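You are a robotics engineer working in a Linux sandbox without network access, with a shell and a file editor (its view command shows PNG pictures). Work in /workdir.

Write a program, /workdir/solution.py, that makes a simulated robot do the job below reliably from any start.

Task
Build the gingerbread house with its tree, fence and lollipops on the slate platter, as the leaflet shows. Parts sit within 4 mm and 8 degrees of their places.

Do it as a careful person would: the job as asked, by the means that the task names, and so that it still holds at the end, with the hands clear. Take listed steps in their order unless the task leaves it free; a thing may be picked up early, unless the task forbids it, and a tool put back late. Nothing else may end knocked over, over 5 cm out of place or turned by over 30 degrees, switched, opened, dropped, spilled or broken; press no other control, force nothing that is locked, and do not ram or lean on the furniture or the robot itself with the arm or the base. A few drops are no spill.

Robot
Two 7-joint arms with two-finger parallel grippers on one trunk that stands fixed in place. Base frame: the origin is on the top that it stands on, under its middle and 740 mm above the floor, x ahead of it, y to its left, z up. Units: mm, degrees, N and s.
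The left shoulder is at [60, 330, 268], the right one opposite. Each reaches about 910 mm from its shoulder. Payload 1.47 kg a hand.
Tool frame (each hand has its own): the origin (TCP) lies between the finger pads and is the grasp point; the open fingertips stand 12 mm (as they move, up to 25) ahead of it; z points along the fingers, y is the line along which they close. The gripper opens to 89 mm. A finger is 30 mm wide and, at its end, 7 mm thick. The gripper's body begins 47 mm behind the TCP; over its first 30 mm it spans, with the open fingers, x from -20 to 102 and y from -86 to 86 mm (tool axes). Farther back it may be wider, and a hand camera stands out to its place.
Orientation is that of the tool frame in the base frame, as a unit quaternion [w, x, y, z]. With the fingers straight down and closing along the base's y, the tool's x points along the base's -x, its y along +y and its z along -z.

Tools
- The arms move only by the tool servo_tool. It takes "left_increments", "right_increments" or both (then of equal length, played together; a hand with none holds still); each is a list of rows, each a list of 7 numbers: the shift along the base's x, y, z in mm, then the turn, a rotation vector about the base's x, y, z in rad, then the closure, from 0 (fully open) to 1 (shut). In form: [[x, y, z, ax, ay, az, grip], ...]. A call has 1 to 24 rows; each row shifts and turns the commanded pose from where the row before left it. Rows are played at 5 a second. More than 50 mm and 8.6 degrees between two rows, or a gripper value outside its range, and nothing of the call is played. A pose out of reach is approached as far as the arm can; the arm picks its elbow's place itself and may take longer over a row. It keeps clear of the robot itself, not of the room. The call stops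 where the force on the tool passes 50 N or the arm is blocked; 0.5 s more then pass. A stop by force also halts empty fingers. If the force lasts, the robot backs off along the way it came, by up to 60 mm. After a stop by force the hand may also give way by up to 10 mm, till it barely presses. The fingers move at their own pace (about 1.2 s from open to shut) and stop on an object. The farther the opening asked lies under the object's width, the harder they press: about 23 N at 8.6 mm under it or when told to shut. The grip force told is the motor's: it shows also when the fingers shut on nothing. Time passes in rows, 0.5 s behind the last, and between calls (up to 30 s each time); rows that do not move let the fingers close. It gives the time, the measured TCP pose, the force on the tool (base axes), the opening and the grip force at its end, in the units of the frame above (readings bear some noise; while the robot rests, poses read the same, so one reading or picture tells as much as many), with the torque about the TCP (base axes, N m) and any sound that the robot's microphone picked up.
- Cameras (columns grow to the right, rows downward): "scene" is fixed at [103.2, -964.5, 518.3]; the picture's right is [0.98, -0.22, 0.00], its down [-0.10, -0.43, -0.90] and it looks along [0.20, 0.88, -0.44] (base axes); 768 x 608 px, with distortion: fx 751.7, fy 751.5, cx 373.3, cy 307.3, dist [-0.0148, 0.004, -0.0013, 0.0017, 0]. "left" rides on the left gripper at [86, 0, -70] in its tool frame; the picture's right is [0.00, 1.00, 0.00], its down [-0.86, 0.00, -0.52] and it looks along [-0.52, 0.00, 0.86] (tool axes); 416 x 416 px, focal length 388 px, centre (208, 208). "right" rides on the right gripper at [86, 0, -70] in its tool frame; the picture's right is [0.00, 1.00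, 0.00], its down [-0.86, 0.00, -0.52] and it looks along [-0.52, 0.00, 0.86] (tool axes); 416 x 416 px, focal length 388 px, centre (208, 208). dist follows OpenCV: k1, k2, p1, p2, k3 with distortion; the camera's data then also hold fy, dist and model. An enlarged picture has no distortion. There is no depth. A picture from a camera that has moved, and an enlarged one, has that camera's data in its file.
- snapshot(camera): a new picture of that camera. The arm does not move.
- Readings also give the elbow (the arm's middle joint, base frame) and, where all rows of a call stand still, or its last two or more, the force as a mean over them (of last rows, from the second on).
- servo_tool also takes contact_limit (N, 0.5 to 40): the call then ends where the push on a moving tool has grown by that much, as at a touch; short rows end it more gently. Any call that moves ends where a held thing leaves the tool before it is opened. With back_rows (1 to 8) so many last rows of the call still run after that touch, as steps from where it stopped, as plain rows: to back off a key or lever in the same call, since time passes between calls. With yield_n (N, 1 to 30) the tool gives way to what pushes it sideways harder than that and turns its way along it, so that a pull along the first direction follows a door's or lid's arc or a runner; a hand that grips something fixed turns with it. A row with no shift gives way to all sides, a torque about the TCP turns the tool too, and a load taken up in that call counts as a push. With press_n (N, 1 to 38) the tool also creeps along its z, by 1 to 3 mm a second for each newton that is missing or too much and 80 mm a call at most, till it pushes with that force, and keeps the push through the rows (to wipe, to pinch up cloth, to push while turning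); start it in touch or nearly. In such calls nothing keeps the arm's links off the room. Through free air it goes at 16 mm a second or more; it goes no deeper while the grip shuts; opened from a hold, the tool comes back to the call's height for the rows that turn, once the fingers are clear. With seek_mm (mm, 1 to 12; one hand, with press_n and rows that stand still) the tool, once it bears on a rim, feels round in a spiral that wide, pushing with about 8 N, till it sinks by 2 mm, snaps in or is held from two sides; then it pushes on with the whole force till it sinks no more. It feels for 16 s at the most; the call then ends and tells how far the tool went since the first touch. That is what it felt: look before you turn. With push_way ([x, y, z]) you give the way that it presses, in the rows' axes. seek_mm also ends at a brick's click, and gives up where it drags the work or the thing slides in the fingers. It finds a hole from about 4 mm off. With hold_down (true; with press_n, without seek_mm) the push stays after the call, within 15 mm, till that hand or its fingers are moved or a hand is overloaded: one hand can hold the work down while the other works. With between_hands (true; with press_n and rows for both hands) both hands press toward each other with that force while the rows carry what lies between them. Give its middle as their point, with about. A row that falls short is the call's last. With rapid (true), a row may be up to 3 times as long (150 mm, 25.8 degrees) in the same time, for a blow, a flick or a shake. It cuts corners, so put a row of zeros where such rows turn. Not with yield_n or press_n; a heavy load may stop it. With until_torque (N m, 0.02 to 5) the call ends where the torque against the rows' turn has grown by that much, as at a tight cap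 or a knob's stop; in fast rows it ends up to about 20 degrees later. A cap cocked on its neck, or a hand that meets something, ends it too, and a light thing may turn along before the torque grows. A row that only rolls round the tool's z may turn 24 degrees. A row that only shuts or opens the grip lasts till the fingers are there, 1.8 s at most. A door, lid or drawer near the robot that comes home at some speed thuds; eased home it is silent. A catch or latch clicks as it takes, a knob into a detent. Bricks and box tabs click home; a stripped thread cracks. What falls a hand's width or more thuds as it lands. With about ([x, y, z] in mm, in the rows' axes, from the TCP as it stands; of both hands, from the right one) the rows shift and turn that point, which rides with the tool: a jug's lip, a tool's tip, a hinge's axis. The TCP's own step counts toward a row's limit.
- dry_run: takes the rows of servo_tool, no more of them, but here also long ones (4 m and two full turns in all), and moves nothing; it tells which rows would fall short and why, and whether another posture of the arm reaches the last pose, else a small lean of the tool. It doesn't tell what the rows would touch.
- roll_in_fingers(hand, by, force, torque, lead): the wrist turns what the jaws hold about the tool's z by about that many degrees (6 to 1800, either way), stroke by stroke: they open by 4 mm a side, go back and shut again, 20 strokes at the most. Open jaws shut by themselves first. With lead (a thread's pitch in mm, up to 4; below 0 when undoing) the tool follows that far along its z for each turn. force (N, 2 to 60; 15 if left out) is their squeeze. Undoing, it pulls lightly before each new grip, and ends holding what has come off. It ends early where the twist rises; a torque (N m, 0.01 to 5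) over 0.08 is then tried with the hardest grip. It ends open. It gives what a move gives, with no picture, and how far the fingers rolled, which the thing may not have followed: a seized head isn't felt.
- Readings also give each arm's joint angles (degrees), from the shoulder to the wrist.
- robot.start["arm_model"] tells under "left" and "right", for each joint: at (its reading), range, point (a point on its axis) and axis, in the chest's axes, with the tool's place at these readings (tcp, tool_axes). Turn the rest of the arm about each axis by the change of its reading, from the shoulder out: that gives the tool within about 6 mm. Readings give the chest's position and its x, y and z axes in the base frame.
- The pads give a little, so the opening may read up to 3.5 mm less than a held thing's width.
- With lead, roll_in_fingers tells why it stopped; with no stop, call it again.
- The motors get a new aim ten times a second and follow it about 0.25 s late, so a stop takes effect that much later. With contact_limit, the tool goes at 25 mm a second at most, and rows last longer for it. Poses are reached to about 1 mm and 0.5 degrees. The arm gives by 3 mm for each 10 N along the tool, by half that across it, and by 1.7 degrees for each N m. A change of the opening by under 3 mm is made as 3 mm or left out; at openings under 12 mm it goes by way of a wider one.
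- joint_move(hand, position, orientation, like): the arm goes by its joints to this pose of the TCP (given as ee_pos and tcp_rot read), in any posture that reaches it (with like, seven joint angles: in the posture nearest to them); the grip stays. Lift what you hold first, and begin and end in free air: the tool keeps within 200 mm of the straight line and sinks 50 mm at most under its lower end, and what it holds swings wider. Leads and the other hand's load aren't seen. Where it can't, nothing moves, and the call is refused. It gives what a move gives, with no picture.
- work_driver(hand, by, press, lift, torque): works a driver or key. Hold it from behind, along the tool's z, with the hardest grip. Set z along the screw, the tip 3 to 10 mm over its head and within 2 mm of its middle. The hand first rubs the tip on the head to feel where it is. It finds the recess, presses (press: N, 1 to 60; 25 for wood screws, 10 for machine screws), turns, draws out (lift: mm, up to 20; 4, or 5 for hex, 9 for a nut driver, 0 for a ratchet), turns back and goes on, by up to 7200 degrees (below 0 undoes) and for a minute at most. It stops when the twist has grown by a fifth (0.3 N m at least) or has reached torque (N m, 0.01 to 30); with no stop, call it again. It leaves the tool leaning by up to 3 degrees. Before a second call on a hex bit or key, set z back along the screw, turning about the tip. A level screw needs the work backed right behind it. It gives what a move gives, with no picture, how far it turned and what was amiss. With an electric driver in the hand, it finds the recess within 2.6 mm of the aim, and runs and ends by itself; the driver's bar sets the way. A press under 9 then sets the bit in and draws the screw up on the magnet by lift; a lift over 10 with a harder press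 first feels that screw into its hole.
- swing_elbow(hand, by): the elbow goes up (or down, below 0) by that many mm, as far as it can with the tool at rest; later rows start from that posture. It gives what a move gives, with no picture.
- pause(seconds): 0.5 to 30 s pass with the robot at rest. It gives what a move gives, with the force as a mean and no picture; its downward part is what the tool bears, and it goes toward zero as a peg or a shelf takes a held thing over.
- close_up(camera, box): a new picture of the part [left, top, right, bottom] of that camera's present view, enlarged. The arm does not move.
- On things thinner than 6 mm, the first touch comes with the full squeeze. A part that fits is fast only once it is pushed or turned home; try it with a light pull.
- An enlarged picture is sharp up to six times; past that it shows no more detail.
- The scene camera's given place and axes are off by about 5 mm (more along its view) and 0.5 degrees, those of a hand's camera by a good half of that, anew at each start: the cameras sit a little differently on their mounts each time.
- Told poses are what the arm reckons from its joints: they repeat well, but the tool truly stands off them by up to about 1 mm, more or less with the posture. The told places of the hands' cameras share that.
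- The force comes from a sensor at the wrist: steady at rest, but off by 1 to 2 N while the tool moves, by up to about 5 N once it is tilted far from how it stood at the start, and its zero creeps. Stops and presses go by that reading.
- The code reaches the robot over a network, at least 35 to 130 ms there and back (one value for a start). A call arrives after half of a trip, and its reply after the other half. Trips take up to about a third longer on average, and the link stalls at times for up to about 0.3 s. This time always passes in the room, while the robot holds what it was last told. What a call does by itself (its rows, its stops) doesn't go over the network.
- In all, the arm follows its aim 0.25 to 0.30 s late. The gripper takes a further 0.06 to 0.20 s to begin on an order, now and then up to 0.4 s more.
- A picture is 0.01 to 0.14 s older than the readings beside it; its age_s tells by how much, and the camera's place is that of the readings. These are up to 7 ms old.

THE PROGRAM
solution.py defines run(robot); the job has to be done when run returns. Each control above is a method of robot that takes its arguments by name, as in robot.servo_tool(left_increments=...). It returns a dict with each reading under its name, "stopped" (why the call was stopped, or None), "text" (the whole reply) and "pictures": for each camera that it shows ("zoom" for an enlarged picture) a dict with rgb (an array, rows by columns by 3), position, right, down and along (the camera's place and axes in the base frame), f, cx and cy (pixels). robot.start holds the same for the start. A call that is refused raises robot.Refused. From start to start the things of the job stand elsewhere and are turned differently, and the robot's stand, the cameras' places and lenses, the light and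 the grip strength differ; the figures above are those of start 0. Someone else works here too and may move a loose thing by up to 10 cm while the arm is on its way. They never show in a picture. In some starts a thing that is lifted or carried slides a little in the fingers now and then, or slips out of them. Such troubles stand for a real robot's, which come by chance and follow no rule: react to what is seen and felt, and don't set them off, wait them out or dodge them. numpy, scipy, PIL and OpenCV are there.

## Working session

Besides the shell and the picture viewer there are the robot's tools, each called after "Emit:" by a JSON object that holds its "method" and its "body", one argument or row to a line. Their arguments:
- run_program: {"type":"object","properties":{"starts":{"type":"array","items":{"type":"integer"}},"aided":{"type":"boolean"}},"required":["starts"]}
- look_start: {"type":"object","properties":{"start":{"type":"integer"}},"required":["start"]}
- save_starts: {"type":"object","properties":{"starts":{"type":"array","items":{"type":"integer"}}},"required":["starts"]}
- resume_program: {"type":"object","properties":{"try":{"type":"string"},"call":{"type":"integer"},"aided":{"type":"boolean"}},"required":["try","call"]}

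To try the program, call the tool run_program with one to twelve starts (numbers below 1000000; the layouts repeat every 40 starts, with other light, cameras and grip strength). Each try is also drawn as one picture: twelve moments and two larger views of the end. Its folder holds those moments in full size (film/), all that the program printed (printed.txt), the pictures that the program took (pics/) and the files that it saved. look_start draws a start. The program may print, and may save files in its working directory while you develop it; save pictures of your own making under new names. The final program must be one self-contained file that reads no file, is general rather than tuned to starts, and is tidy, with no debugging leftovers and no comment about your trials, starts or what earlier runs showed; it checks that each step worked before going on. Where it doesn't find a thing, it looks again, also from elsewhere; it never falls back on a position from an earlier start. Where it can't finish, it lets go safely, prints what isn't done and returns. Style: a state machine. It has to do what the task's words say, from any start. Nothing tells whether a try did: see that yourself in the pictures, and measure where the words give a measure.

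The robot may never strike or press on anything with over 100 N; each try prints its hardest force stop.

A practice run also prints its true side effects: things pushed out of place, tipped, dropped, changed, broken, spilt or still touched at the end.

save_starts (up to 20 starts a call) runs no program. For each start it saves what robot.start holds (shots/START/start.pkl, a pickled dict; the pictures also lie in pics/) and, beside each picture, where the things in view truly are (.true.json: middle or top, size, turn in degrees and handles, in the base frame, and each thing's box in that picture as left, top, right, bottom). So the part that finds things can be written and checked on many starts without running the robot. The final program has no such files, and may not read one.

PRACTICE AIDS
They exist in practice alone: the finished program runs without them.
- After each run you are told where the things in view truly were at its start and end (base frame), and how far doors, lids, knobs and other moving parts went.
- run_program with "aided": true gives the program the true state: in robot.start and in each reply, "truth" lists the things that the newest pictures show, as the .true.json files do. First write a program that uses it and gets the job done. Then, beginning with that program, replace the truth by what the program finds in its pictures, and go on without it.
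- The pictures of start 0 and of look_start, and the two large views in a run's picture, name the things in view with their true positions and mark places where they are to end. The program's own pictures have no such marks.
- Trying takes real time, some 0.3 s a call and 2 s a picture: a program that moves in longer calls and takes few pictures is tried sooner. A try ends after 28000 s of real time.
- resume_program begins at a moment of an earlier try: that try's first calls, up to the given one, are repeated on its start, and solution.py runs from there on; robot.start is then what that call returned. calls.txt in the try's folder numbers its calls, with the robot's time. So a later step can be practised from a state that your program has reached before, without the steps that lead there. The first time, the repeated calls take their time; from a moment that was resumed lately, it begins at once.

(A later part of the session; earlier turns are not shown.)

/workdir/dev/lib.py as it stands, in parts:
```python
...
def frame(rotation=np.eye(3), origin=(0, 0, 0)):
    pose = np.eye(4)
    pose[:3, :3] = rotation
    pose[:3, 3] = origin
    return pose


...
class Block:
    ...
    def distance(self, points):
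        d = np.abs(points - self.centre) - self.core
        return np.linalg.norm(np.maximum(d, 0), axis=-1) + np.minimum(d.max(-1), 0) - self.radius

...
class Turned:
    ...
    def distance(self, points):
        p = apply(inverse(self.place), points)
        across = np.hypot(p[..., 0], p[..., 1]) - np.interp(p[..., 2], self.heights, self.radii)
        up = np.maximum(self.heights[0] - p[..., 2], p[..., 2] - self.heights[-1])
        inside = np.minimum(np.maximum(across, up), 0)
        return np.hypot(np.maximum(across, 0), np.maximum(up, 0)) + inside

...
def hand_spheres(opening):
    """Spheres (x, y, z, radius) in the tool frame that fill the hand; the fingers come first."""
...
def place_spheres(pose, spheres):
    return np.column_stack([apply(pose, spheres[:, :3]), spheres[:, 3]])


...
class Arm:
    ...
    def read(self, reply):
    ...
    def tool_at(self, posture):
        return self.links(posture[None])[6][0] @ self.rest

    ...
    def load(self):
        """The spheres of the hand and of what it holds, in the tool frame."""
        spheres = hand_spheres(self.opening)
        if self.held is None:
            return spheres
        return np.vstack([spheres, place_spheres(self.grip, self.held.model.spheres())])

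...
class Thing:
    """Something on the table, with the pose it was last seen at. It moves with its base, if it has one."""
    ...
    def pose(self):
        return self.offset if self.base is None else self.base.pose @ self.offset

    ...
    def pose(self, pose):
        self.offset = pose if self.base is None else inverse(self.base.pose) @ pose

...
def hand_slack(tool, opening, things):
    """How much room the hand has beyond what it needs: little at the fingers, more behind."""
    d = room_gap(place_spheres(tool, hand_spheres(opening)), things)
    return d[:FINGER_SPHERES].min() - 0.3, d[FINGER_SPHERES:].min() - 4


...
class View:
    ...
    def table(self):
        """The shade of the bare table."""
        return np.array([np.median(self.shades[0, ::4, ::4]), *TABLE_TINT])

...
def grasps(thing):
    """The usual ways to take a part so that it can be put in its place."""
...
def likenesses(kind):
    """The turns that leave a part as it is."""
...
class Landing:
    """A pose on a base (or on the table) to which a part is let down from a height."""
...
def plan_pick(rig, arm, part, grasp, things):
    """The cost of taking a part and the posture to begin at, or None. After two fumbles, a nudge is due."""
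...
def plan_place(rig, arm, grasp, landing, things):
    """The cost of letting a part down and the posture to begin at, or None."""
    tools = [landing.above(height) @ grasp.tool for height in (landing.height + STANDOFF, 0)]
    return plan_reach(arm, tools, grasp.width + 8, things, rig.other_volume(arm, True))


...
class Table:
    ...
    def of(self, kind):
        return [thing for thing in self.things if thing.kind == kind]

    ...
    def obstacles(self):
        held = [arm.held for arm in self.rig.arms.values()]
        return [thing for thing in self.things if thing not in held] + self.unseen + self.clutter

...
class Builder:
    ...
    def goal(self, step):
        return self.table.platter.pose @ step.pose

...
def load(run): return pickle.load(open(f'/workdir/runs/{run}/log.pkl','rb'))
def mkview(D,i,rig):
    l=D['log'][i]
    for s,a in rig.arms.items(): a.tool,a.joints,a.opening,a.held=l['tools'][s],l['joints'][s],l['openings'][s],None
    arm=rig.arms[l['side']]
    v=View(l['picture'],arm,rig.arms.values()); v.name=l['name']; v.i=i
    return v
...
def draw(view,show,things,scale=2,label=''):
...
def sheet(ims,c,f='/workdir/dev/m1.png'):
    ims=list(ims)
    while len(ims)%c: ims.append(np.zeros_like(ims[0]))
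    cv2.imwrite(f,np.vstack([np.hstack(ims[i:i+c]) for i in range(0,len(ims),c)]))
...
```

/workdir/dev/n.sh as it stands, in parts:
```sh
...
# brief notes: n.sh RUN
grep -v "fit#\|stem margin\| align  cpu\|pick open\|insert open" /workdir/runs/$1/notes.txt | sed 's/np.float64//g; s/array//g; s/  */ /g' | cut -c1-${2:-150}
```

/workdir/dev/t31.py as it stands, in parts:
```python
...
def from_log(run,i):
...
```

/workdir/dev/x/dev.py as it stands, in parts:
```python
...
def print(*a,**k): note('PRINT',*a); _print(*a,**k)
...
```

```bash
cd /workdir/dev; ls ../runs/050_start96; grep -A200 "== right lollipop" ../runs/050_start96/notes.txt | sed 's/np.float64//g; s/array//g; s/  */ /g' | grep -v "stem margin" | cut -c1-175 | head -70; echo; grep -A22 "== candy stick" ../runs/050_start102/notes.txt | sed 's/  */ /g' | cut -c1-150 | head -32
```

```text
calls.txt
film
film.png
log.pkl
notes.txt
pics
printed.txt
solution.py
 459 823 == right lollipop right cost 8.7 width 19 RELAY
 464 861 fit#61 [118] lollipo m0.82/97 [ 1.5 1.5 -0. ] [ 0. -0. 0.9] 
 467 869 pick open 18.3 squeeze 3.6 cpu 0
 470 875 low carry n 19 fall mean 29 max 34 astray 16
 474 883 == right lollipop right cost 1.9 width 19 
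 479 890 fit#62 [119] lollipo m0.90/83 [0.2 0.6 0.1] [-0.2 0.1 -1.5] 
 482 897 pick open 18.3 squeeze 3.2 cpu 0
 485 903 low carry n 18 fall mean 30 max 58 astray 10
 490 910 fit#63 [120, 121] P m0.89/424 [-0.9 1. ] | lollipo m0.68/56 [ 1.1 0.6 -0.5] [ 0. -0. 0.] 
 495 916 fit#64 [122, 123] P m0.85/404 [-0. -0.1] | lollipo m0.74/58 [-1.6 0.3 1.8] [ 0. 0. -0.] 
 500 920 fit#65 [124, 125] P m0.86/403 [-0.1 -0. ] | lollipo m0.63/62 [ 2.5 -0.2 -3.5] [-0. -0. -0.] 
 505 925 fit#66 [126, 127] P m0.87/384 [0.1 0.1] | lollipo m0.73/56 [-2.5 0. 3.7] [ 0. 0. -0.] 
 510 931 fit#67 [128, 129] P m0.88/395 [-0.2 0.1] | lollipo m0.66/64 [ 1.7 0.1 -2.4] [ 0. -0. 0.] 
 511 933 PRINT right lollipop: the part does not line up with its place
 528 963 fit#68 [130, 131, 132, 133] P m0.87/1529 [-0.8 -0.7] 
 528 963 fit#69 [130, 131, 132, 133] wall ra m0.90/293 [-0.8 0.4 0. ] [-0. -0. 0.] 
 528 963 fit#70 [130, 131, 132, 133] garden m0.89/378 [-1. 0.3 0. ] [ 0. -0. -0.1] 
 533 973 low carry n 13 fall mean 39 max 63 astray 77
 539 981 fit#71 [134, 135] P m0.90/409 [0.5 0.3] | lollipo m0.74/74 [-1.1 0.1 1. ] [-0. -0. -0.] 
 544 986 fit#72 [136, 137] P m0.90/386 [-0.1 -0. ] | lollipo m0.76/73 [ 0.1 -0. -0. ] [ 0. 0. -0.] 
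 549 992 fit#73 [138, 139] P m0.91/348 [0.2 0.1] | lollipo m0.80/71 [ 2.3 -0.1 -1.5] [-0. -0. -0.] 
 554 999 fit#74 [140, 141] P m0.88/314 [-0.2 -0.1] | lollipo m0.81/67 [ 0.7 -0.1 -0.8] [-0. -0. -0.] 
 554 999 insert open 17.9 squeeze 2.2 misfit 2.9 4.3 cpu 1
 563 1009 fit#75 [142, 143] P m0.88/445 [ 0.6 -0.1] | lollipo m0.17/118 [ 3.4 3.7 -0.6] [-10.5 10. 0.4] 
 567 1017 fit#76 [142, 143, 144] P m0.89/764 [ 0.9 -0.1] | lollipo m0.12/178 [ 3.6 3.7 -0.7] [-10.6 10.3 0.3] 
 571 1028 fit#77 [142, 143, 144, 145] P m0.91/1138 [ 0.9 -0.4] | lollipo m0.10/238 [ 0.6 3.2 -0.3] [-9.3 1.6 -0.8] 
 571 1028 check misfit 0.0 0.0 TRUE tilt [] cpu 6
 571 1028 PRINT right lollipop: the part does not sit right
 587 1061 fit#78 [146, 147, 148, 149] P m0.86/1628 [ 1.8 -0.6] 
 587 1061 fit#79 [146, 147, 148, 149] wall ra m0.95/294 [ 1.2 -0.2 0. ] [-0. 0. -0.] 
 587 1061 fit#80 [146, 147, 148, 149] garden m0.98/390 [ 1.8 -0.1 0. ] [ 0.1 0. -0.1] 
 587 1061 fit#81 [146, 147, 148, 149] lollipo m0.15/238 [-3.2 -1.3 -0.3] [ 3.8 -9.1 -0.7] 
 587 1061 fallen#82 lollipop (([ 308.3, -123.7, 19.3]), ([-0.9, 0.5, 0. ]), ([0.5, 0.8, 0.2])) m0.88 cpu 7
 587 1061 search cpu 12
 587 1061 choose cpu 26
 587 1061 == right lollipop left cost 6.3 width 19 RELAY
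 595 1101 fit#83 [150] lollipo m0.77/75 [-2.8 -0.1 -0.1] [ 0.1 -0.1 -1. ] 
 598 1108 pick open 17.9 squeeze 3.2 cpu 0
 602 1118 low carry n 23 fall mean 34 max 109 astray 2
 606 1126 == right lollipop right cost 2.0 width 19 
 612 1136 fit#84 [151] lollipo m0.81/92 [-0.3 1.1 0. ] [-0.1 -0.1 -4.7] 
 615 1143 pick open 18.3 squeeze 3.5 cpu 0
 619 1155 low carry n 22 fall mean 39 max 58 astray 20
 624 1161 fit#85 [152, 153] P m0.88/300 [-1.5 0.6] | lollipo m0.83/61 [-1.5 -0.4 -0.4] [-0. 0. 0.] 
 629 1166 fit#86 [154, 155] P m0.87/267 [-0.3 0. ] | lollipo m0.80/62 [ 0.3 -0.4 0.1] [-0. -0. -0.] 
 634 1174 fit#87 [156, 157] P m0.80/227 [-0.1 -0.1] | lollipo m0.85/64 [-0.4 -0.2 -0.1] [-0. 0. 0.] 
 634 1174 insert open 18.3 squeeze 3.9 misfit 1.9 1.1 cpu 1
 643 1184 fit#88 [158, 159] P m0.85/448 [0.2 0.1] | lollipo m0.96/116 [0.2 1.3 0.4] [-3.7 0.7 0. ] 
 643 1184 check misfit 2.4 3.8 TRUE tilt [] cpu 0
 658 1212 fit#89 [160, 161, 162, 163] P m0.91/1556 [-0. -0.7] 
 658 1212 fit#90 [160, 161, 162, 163] wall ra m0.83/175 [-0. 0.2 -0. ] [ 0. -0. -0.1] 
 658 1212 fit#91 [160, 161, 162, 163] garden m0.92/169 [ 0.7 -0.1 0. ] [0. 0. 0.1] 
 658 1212 fit#92 [160, 161, 162, 163] candy s m0.79/478 [ 4.4 -1.1 -0.8] [-0.1 -1.2 2.1] misfit 5.0 2.6
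 658 1212 fit#93 [160, 161, 162, 163] roof m0.85/234 [0.1 0.9 0.1] [ 0. -0.2 0.5] misfit 0.9 0.4
 658 1212 fit#94 [160, 161, 162, 163] roof m0.21/334 [ 2.3 -0.1 -1. ] [-8.6 2.6 5.1] misfit 2.1 9.9
 658 1212 fit#95 [160, 161, 162, 163] pointed m0.82/302 [ 0.1 -0.8 0.5] [-0.7 0.1 -0.4] misfit 1.3 1.5
 658 1212 fit#96 [160, 161, 162, 163] lollipo m0.95/223 [0.1 0.1 0. ] [-0.2 0.3 -0. ] misfit 2.6 4.1
 658 1212 fit#97 [160, 161, 162, 163] lollipo m0.86/140 [ 0.2 -0. 0. ] [0. 0.5 0. ] misfit 2.2 2.9
 658 1212 fit#98 [160, 161, 162, 163] fence m0.79/272 [-0.2 -0.2 0.5] [0.1 0.2 0. ] misfit 0.3 0.8
 658 1212 fallen#99 roof (([ 393.9, -113.2, 90.9]), ([ 0.1, -0.6, 0.8]), ([-0. , 0.8, 0.6])) m0.92 cpu 4
 658 1212 inspect cpu 8
 658 1212 PRINT right roof: the part is no longer in its place
 672 1239 fit#100 [164, 165, 166, 167] P m0.91/1576 [ 0.1 -0.1] 
 672 1239 fit#101 [164, 165, 166, 167] wall ra m0.99/345 [-0.5 0.4 -0. ] [ 0. -0. 0.] 
 672 1239 fit#102 [164, 165, 166, 167] garden m0.96/351 [-1.7 0. -0. ] [-0. -0. -0.1] 
 672 1239 == right roof right cost 1.2 width 12 RELAY
 678 1249 fit#103 [168] candy s m0.74/263 [0. 0.2 0. ] [ 0. 0. -0.] 
 681 1256 pick open 12.1 squeeze 4.8 cpu 0
 685 1265 low carry n 25 fall mean 56 max 127 astray 27
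 689 1272 == right roof right cost 2.2 width 16 

 265 477 == candy stick right cost 5.0 width 12 
 271 487 fit#33 [68] candy s m0.88/166 [ 0.1 0.8 -0.1] [ 0.5 -0.1 -0.4] 
 273 494 pick open 20.0 squeeze 0.1 cpu 0
 273 494 PRINT candy stick: the fingers did not get to the part
 291 529 fit#34 [69, 70, 71, 72] P m0.93/1439 [ 1. -0.3] 
 291 529 fit#35 [69, 70, 71, 72] wall ra m0.93/260 [-0.2 0.1 -0. ] [-0. 0. -0.] 
 291 529 fit#36 [69, 70, 71, 72] garden m0.86/174 [ 0.9 -0.3 -0. ] [ 0. -0. -0.1] 
 291 529 search cpu 9
 291 529 == candy stick left cost 6.6 width 12 
 299 545 fit#37 [73] candy s m0.74/243 [-1.1 -1.1 0. ] [ 0.5 -0.1 -0. ] 
 301 551 pick open 20.0 squeeze 0.2 cpu 0
 301 551 PRINT candy stick: the fingers did not get to the part
 324 601 fit#38 [74, 75, 76, 77] P m0.93/1367 [-0.1 0.1] 
 324 601 fit#39 [74, 75, 76, 77] wall ra m0.95/137 [-0.4 -0.1 -0. ] [-0. -0. 0.] 
 324 601 fit#40 [74, 75, 76, 77] garden m0.90/251 [-0.1 0.1 -0.1] [ 0. -0. -0.1] 
 324 601 search cpu 11
 331 633 PRINT candy stick: the part had to be nudged
 351 672 fit#41 [78, 79, 80, 81] P m0.92/1440 [ 0. -0.] 
 351 672 fit#42 [78, 79, 80, 81] wall ra m0.93/280 [ 2.1 0.5 -0. ] [-0. 0. 0.] 
 351 672 fit#43 [78, 79, 80, 81] garden m0.90/206 [ 0. -0.7 -0. ] [-0. -0. 0.] 
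 351 672 fallen#44 candy stick (array([ 254.6, -348. , 10.8]), array([ 1. , -0.1, 0. ]), array([-0.1, -1. , 0. ])) m0.73 cpu 2
 351 672 search cpu 11
 351 672 == candy stick right cost 2.4 width 12 
 356 682 fit#45 [82] candy s m0.72/260 [-0.5 0. 0. ] [-0.1 0. 0.2] 
 359 689 pick open 12.0 squeeze 5.0 cpu 0
 363 698 low carry n 18 fall mean 77 max 128 astray 11
 368 706 fit#46 [83, 84] P m0.86/620 [-0.7 -0.5] | candy s m0.80/360 [ 0.7 -0.7 -1.6] [ 0.2 -0.1 0. ] 
 373 710 fit#47 [85, 86] P m0.91/542 [0. 0.1] | candy s m0.81/361 [-0.3 -0.2 0.2] [ 0.1 0. -0.1] 
 378 717 fit#48 [87, 88] P m0.86/532 [-0. -0.1] | candy s m0.78/322 [ 0.1 0.2 -0.1] [-0.1 0.2 0. ] 
 378 717 insert open 12.0 squeeze 5.4 misfit 0.5 0.1 cpu 0
 384 723 fit#49 [89, 90] P m0.86/660 [-0.1 -0. ] | candy s m0.81/434 [-0.1 0.1 0.2] [ 0. -0.1 -0.2] 
 384 723 check misfit 0.6 0.2 cpu 0
```

```bash
cd /workdir/dev; cat > t73.py <<'EOF'
from t31 import *
np.set_printoptions(precision=1,suppress=True,linewidth=200)
run,a,b,idx=sys.argv[1],*map(int,sys.argv[2:5]); B,D=from_log(run,idx)
built=[t for t in B.table.things if t.step or t.kind in sys.argv[5:]]
for k in range(a,b):
    n,arg,r=D['calls'][k]
    if isinstance(r,str) or 'left_ee_pos' not in r or n=='pause': continue
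    side=arg.get('hand') or ('left' if 'left_increments' in arg else 'right'); arm=B.rig.arms[side]; q0=arm.joints; t0=arm.tool
    for x in B.rig.arms.values(): x.read(r)
    if n=='joint_move': tools=[arm.tool_at(q) for q in np.linspace(q0,arm.joints,25)]
    else:
        tools=[t0]
        for row in arg[side+'_increments']: tools.append(frame(Rotation.from_rotvec(row[3:6]).as_matrix()@tools[-1][:3,:3],tools[-1][:3,3]+row[:3]))
        if r['stopped']: tools=[t0,arm.tool]
    hs=hand_spheres(arm.opening); S=np.array([place_spheres(t,hs) for t in tools])
    g=np.array([t.distance(S[...,:3])-S[...,3] for t in built]); i,j,s=np.unravel_index(g.argmin(),g.shape)
    print(k,n[:5],side,arm.tool[:3,3],'z',arm.tool[:3,2],'x',arm.tool[:3,0],'F',r[side+'_contact_force'],'gap %.1f'%g.min(),built[i].kind,'at',j,'sph',s,(r['stopped'] or '')[:30])
EOF
python3 t73.py 050_start96 587 645 150 | cut -c1-190; python3 t73.py 050_start102 269 274 68 "stick rest" platter "arm foot"| cut -c1-190;  python3 t73.py 050_start102 298 302 73 "stick rest" platter| cut -c1-190
```

```text
587 joint right [ 367.5 -256.5  321.7] z [ 0.  -0.1 -1. ] x [ 0.4  0.9 -0.1] F [-0.7, 0.1, -0.7] gap 213.3 pointed tree at 24 sph 6 
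588 joint right [ 299.5 -520.6  400.5] z [ 0.  0. -1.] x [ 1.  -0.2  0. ] F [-0.3, 0.0, -0.6] gap 213.3 pointed tree at 0 sph 6 
589 servo left [360.1 380.2 400.6] z [ 0. -0. -1.] x [ 1.  -0.2  0. ] F [0.3, -0.9, 1.1] gap 467.7 door gable at 0 sph 23 
590 joint left [452.8 171.5 291.2] z [ 0.2  0.3 -0.9] x [ 0.1 -1.  -0.3] F [-0.3, -1.6, 1.0] gap 235.0 back gable at 24 sph 56 
591 joint left [ 279.8 -109.9  154.7] z [ 0.5  0.  -0.9] x [-0.9  0.  -0.5] F [0.3, -0.7, 1.0] gap 37.5 candy stick at 22 sph 21 
592 joint left [ 280.  -109.5  105. ] z [ 0.5  0.  -0.9] x [-0.9  0.  -0.5] F [0.3, -0.9, 1.5] gap 24.8 roof at 22 sph 17 
595 servo left [ 284.6 -109.5   90.9] z [ 0.5 -0.  -0.9] x [-0.9  0.  -0.5] F [-0.1, -1.1, 1.0] gap 19.4 roof at 1 sph 0 
596 servo left [ 314.  -109.6   43.9] z [ 0.5 -0.  -0.9] x [-0.9  0.  -0.5] F [-0.5, -0.5, 1.5] gap 6.3 door gable at 22 sph 0 
597 servo left [ 314.7 -109.8   45.3] z [ 0.5 -0.  -0.9] x [-0.9  0.  -0.5] F [1.8, -1.9, 2.4] gap 3.6 wall at 0 sph 0 
598 servo left [ 313.4 -108.9  144. ] z [ 0.5 -0.  -0.9] x [-0.9  0.  -0.5] F [-0.2, -1.1, 1.4] gap -6.2 roof at 5 sph 17 
600 servo left [175.2  72.6  59.4] z [-0.1  0.4 -0.9] x [ 0.2 -0.9 -0.4] F [0.4, -1.3, 1.6] gap 21.1 candy stick at 0 sph 19 
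601 servo left [196.9 123.   59. ] z [-0.3  0.4 -0.9] x [ 0.4 -0.7 -0.5] F [0.1, -0.9, 1.3] gap 41.9 lollipop at 4 sph 56 
602 servo left [194.  125.2  52.8] z [-0.3  0.4 -0.9] x [ 0.4 -0.7 -0.5] F [0.1, -1.1, 1.5] gap 41.4 lollipop at 0 sph 56 
603 servo left [194.2 124.9  33.1] z [-0.3  0.4 -0.9] x [ 0.4 -0.7 -0.5] F [0.0, -1.0, 1.9] gap 39.1 lollipop at 1 sph 56 stopped in row 15 (left hand):
604 servo left [194.2 125.   33. ] z [-0.3  0.4 -0.9] x [ 0.4 -0.7 -0.5] F [-0.2, -0.7, 1.2] gap 39.1 lollipop at 0 sph 56 
605 servo left [212.2  95.1  94.2] z [-0.3  0.4 -0.9] x [ 0.4 -0.7 -0.5] F [0.0, -1.0, 1.0] gap 30.7 lollipop at 3 sph 56 
606 joint left [359.8 380.7 400.5] z [-0. -0. -1.] x [ 1.  -0.2 -0. ] F [0.0, -1.1, 1.0] gap 41.1 lollipop at 0 sph 56 
607 servo right [ 300.  -519.9  400.2] z [ 0.  0. -1.] x [ 1.  -0.2  0. ] F [-0.2, -0.3, -0.7] gap 415.7 forked tree at 0 sph 6 
608 joint right [ 462.2 -220.8  257.2] z [ 0.1 -0.4 -0.9] x [ 1.  -0.2  0.2] F [0.0, 0.4, -0.6] gap 142.9 pointed tree at 24 sph 0 
609 joint right [144.5 124.2  85.4] z [ 0.6  0.  -0.8] x [0.8 0.  0.6] F [0.4, -3.1, 0.7] gap 58.6 candy stick at 11 sph 17 
612 servo right [155.1 129.9  74.1] z [ 0.6 -0.  -0.8] x [ 0.8 -0.1  0.6] F [0.4, -3.1, 0.7] gap 176.9 lollipop at 1 sph 23 
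613 servo right [188.2 127.8  29.8] z [ 0.6 -0.1 -0.8] x [ 0.8 -0.1  0.6] F [0.7, -2.9, 0.9] gap 154.7 lollipop at 22 sph 23 
614 servo right [188.1 127.9  29.9] z [ 0.6 -0.1 -0.8] x [ 0.8 -0.1  0.6] F [1.0, -2.5, 0.7] gap 161.1 lollipop at 0 sph 23 
615 servo right [188. 128.  50.] z [ 0.6 -0.1 -0.8] x [ 0.8 -0.1  0.6] F [0.6, -3.0, 0.8] gap 161.2 lollipop at 0 sph 23 
617 servo right [200.8 -22.8  65.6] z [ 0.6 -0.2 -0.8] x [ 0.1  1.  -0.1] F [0.9, -2.8, 0.7] gap 65.6 lollipop at 24 sph 19 
618 servo right [ 282.1 -106.8   97.4] z [ 0.6 -0.3 -0.7] x [-0.7  0.3 -0.7] F [0.4, -2.3, 1.0] gap 17.2 roof at 19 sph 17 
621 joint left [329.   52.  194.1] z [-0.1 -0.5 -0.9] x [ 0.2  0.9 -0.5] F [0.0, -1.1, 1.3] gap 91.1 door gable at 24 sph 17 
624 servo right [ 281.1 -104.7   81.5] z [ 0.6 -0.3 -0.7] x [-0.7  0.3 -0.7] F [1.0, -2.7, 0.9] gap 17.2 roof at 0 sph 17 
629 servo right [ 281.7 -105.5   64.1] z [ 0.6 -0.3 -0.7] x [-0.7  0.3 -0.7] F [0.7, -2.4, 1.1] gap 18.7 roof at 0 sph 17 
634 servo right [ 281.1 -104.8   63.3] z [ 0.6 -0.3 -0.7] x [-0.7  0.3 -0.7] F [0.7, -2.7, 1.7] gap 23.0 wall at 0 sph 17 
635 servo right [ 281.1 -103.6   63.1] z [ 0.6 -0.3 -0.7] x [-0.7  0.3 -0.7] F [0.6, -2.4, 3.6] gap 23.7 wall at 0 sph 17 
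636 servo right [ 281.4 -102.6   62.6] z [ 0.6 -0.3 -0.7] x [-0.7  0.3 -0.7] F [0.4, -2.6, 3.7] gap 23.7 wall at 2 sph 17 
637 servo right [ 281.6 -102.7   61.7] z [ 0.6 -0.3 -0.7] x [-0.7  0.3 -0.7] F [0.7, -2.5, 1.1] gap 24.4 wall at 0 sph 17 
638 servo right [238.4 -84.  113.5] z [ 0.6 -0.3 -0.7] x [-0.7  0.3 -0.7] F [0.5, -2.3, 1.5] gap 24.1 wall at 0 sph 17 
643 joint right [238.8 -84.3 248.2] z [ 0.6 -0.3 -0.8] x [-0.7  0.3 -0.7] F [0.6, -2.4, 0.7] gap 59.6 lollipop at 0 sph 23 
644 joint right [ 400.1 -121.2  285. ] z [-0.5 -0.  -0.9] x [-0.9 -0.   0.5] F [-1.6, 2.5, -1.9] gap 118.1 roof at 12 sph 17 
271 servo right [ 221.7 -399.8   82.6] z [-0.4  0.1 -0.9] x [0.1 1.  0. ] F [-0.1, -0.6, -0.4] gap 47.4 stick rest at 1 sph 23 
272 servo right [ 203.8 -395.8   33.9] z [-0.4  0.1 -0.9] x [0.1 1.  0. ] F [-0.3, -0.5, 0.4] gap 1.0 stick rest at 1 sph 23 stopped in row 22 (right hand)
273 servo right [ 203.4 -395.4   34.5] z [-0.4  0.1 -0.9] x [0.1 1.  0. ] F [0.5, -1.0, 1.8] gap 2.8 stick rest at 0 sph 23 
299 servo left [ 234.7 -289.6   83.1] z [-0.4  0.1 -0.9] x [0.1 1.  0. ] F [0.1, -0.1, -0.2] gap 21.8 roof at 1 sph 46 
300 servo left [ 215.1 -288.    34.8] z [-0.4  0.1 -0.9] x [0.1 1.  0. ] F [1.5, 1.3, 4.0] gap 0.1 stick rest at 23 sph 17 
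301 servo left [ 214.9 -287.9   34.7] z [-0.4  0.1 -0.9] x [0.1 1.  0. ] F [0.1, 0.0, -0.2] gap 0.3 stick rest at 0 sph 17 
```

```bash
cd /workdir/dev; cat > t74.py <<'EOF'
from t31 import *
np.set_printoptions(precision=1,suppress=True,linewidth=200)
B,D=from_log('050_start102',68); T=B.table; rig=B.rig; things=T.obstacles(); part=T.of('candy stick')[0]
print(part.middle,part.pose[:3,2],T.of('stick rest')[0].pose[:3,3])
landings=[Landing('candy stick',B.goal(B.step)@l,14,T.platter) for l in likenesses('candy stick')]
rest=[t for t in things if t is not part]
for g in grasps(part):
    tool=part.pose@g.tool
    print(round(g.cost,1),tool[:3,2],'x',tool[:3,0],np.array(hand_slack(tool,g.opening,[t for t in things if t.kind!='clutter'])),[(lambda p:p and round(p[0],1))(plan_pick(rig,a,part,g,things)) for a in rig.arms.values()],[sum(bool(plan_place(rig,a,g,l,rest)) for l in landings) for a in rig.arms.values()])
import json,glob
for f in glob.glob('/workdir/shots/0/pics/*scene.true.json'):
    d=json.load(open(f)); d=d if isinstance(d,list) else d.get('things',d)
    print([t for t in d if 'stick' in t['name']])
ims=[]
for i in (68,73,82):
    v=mkview(D,i,rig); th=[Thing(k,p) for k,p,s in D['log'][i]['things']]; ims.append(draw(v,[],th,1.2,str(i)))
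sheet(ims,3)
EOF
python3 t74.py | cut -c1-420
```

```text
[ 201.4 -340.4   11.9] [-0.1 -1.   0. ] [ 201.4 -340.4    0. ]
0.0 [-0. -0. -1.] x [ 0.1  1.  -0. ] [ 3.2 29.5] [None, None] [2, 2]
0.0 [-0. -0. -1.] x [-0.1 -1.   0. ] [ 3.2 29.5] [None, None] [2, 2]
1.2 [ 0.2 -0.  -1. ] x [ 0.1  1.  -0. ] [ 0.9 29.3] [None, None] [2, 4]
1.2 [ 0.2 -0.  -1. ] x [-0.1 -1.   0. ] [ 0.9 29.3] [None, None] [2, 4]
1.2 [-0.2  0.  -1. ] x [ 0.1  1.  -0. ] [ 0.9 29.3] [None, None] [2, 4]
1.2 [-0.2  0.  -1. ] x [-0.1 -1.   0. ] [ 0.9 29.3] [None, None] [2, 4]
1.7 [-0.  -0.3 -0.9] x [ 0.1  0.9 -0.3] [ 1.7 27.2] [None, None] [1, 2]
1.7 [-0.  -0.3 -0.9] x [-0.1 -0.9  0.3] [ 1.7 27.2] [None, None] [1, 2]
2.9 [ 0.1 -0.4 -0.9] x [ 0.1  0.9 -0.3] [-0.1 26.6] [None, None] [2, 2]
2.9 [ 0.1 -0.4 -0.9] x [-0.1 -0.9  0.3] [-0.1 26.6] [None, None] [2, 1]
2.9 [-0.2 -0.3 -0.9] x [ 0.1  0.9 -0.3] [-0.1 26.6] [None, None] [1, 2]
2.9 [-0.2 -0.3 -0.9] x [-0.1 -0.9  0.3] [-0.1 26.6] [None, None] [1, 2]
1.7 [ 0.   0.3 -0.9] x [0.1 0.9 0.3] [ 1.7 27.2] [None, None] [1, 2]
1.7 [ 0.   0.3 -0.9] x [-0.1 -0.9 -0.3] [ 1.7 27.2] [None, None] [1, 2]
2.9 [ 0.2  0.3 -0.9] x [0.1 0.9 0.3] [-0.1 26.6] [None, None] [1, 2]
2.9 [ 0.2  0.3 -0.9] x [-0.1 -0.9 -0.3] [-0.1 26.6] [None, None] [1, 2]
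2.9 [-0.1  0.4 -0.9] x [0.1 0.9 0.3] [-0.1 26.6] [None, None] [2, 1]
2.9 [-0.1  0.4 -0.9] x [-0.1 -0.9 -0.3] [-0.1 26.6] [None, None] [2, 2]
[{'name': 'striped candy stick', 'centre': [215.0, -131.0, 12.0], 'size': [12.0, 100.0, 12.0], 'yaw': -21.0, 'tilt': 0, 'foot_top_z': [6.0, 18.0], 'box': [304, 353, 329, 399]}, {'name': 'stick rest', 'centre': [215.0, -131.0, 6.0], 'size': [80.0, 26.0, 12.0], 'yaw': -111.0, 'tilt': 0, 'foot_top_z': [0.0, 12.0], 'box': [301, 361, 333, 400]}]
```

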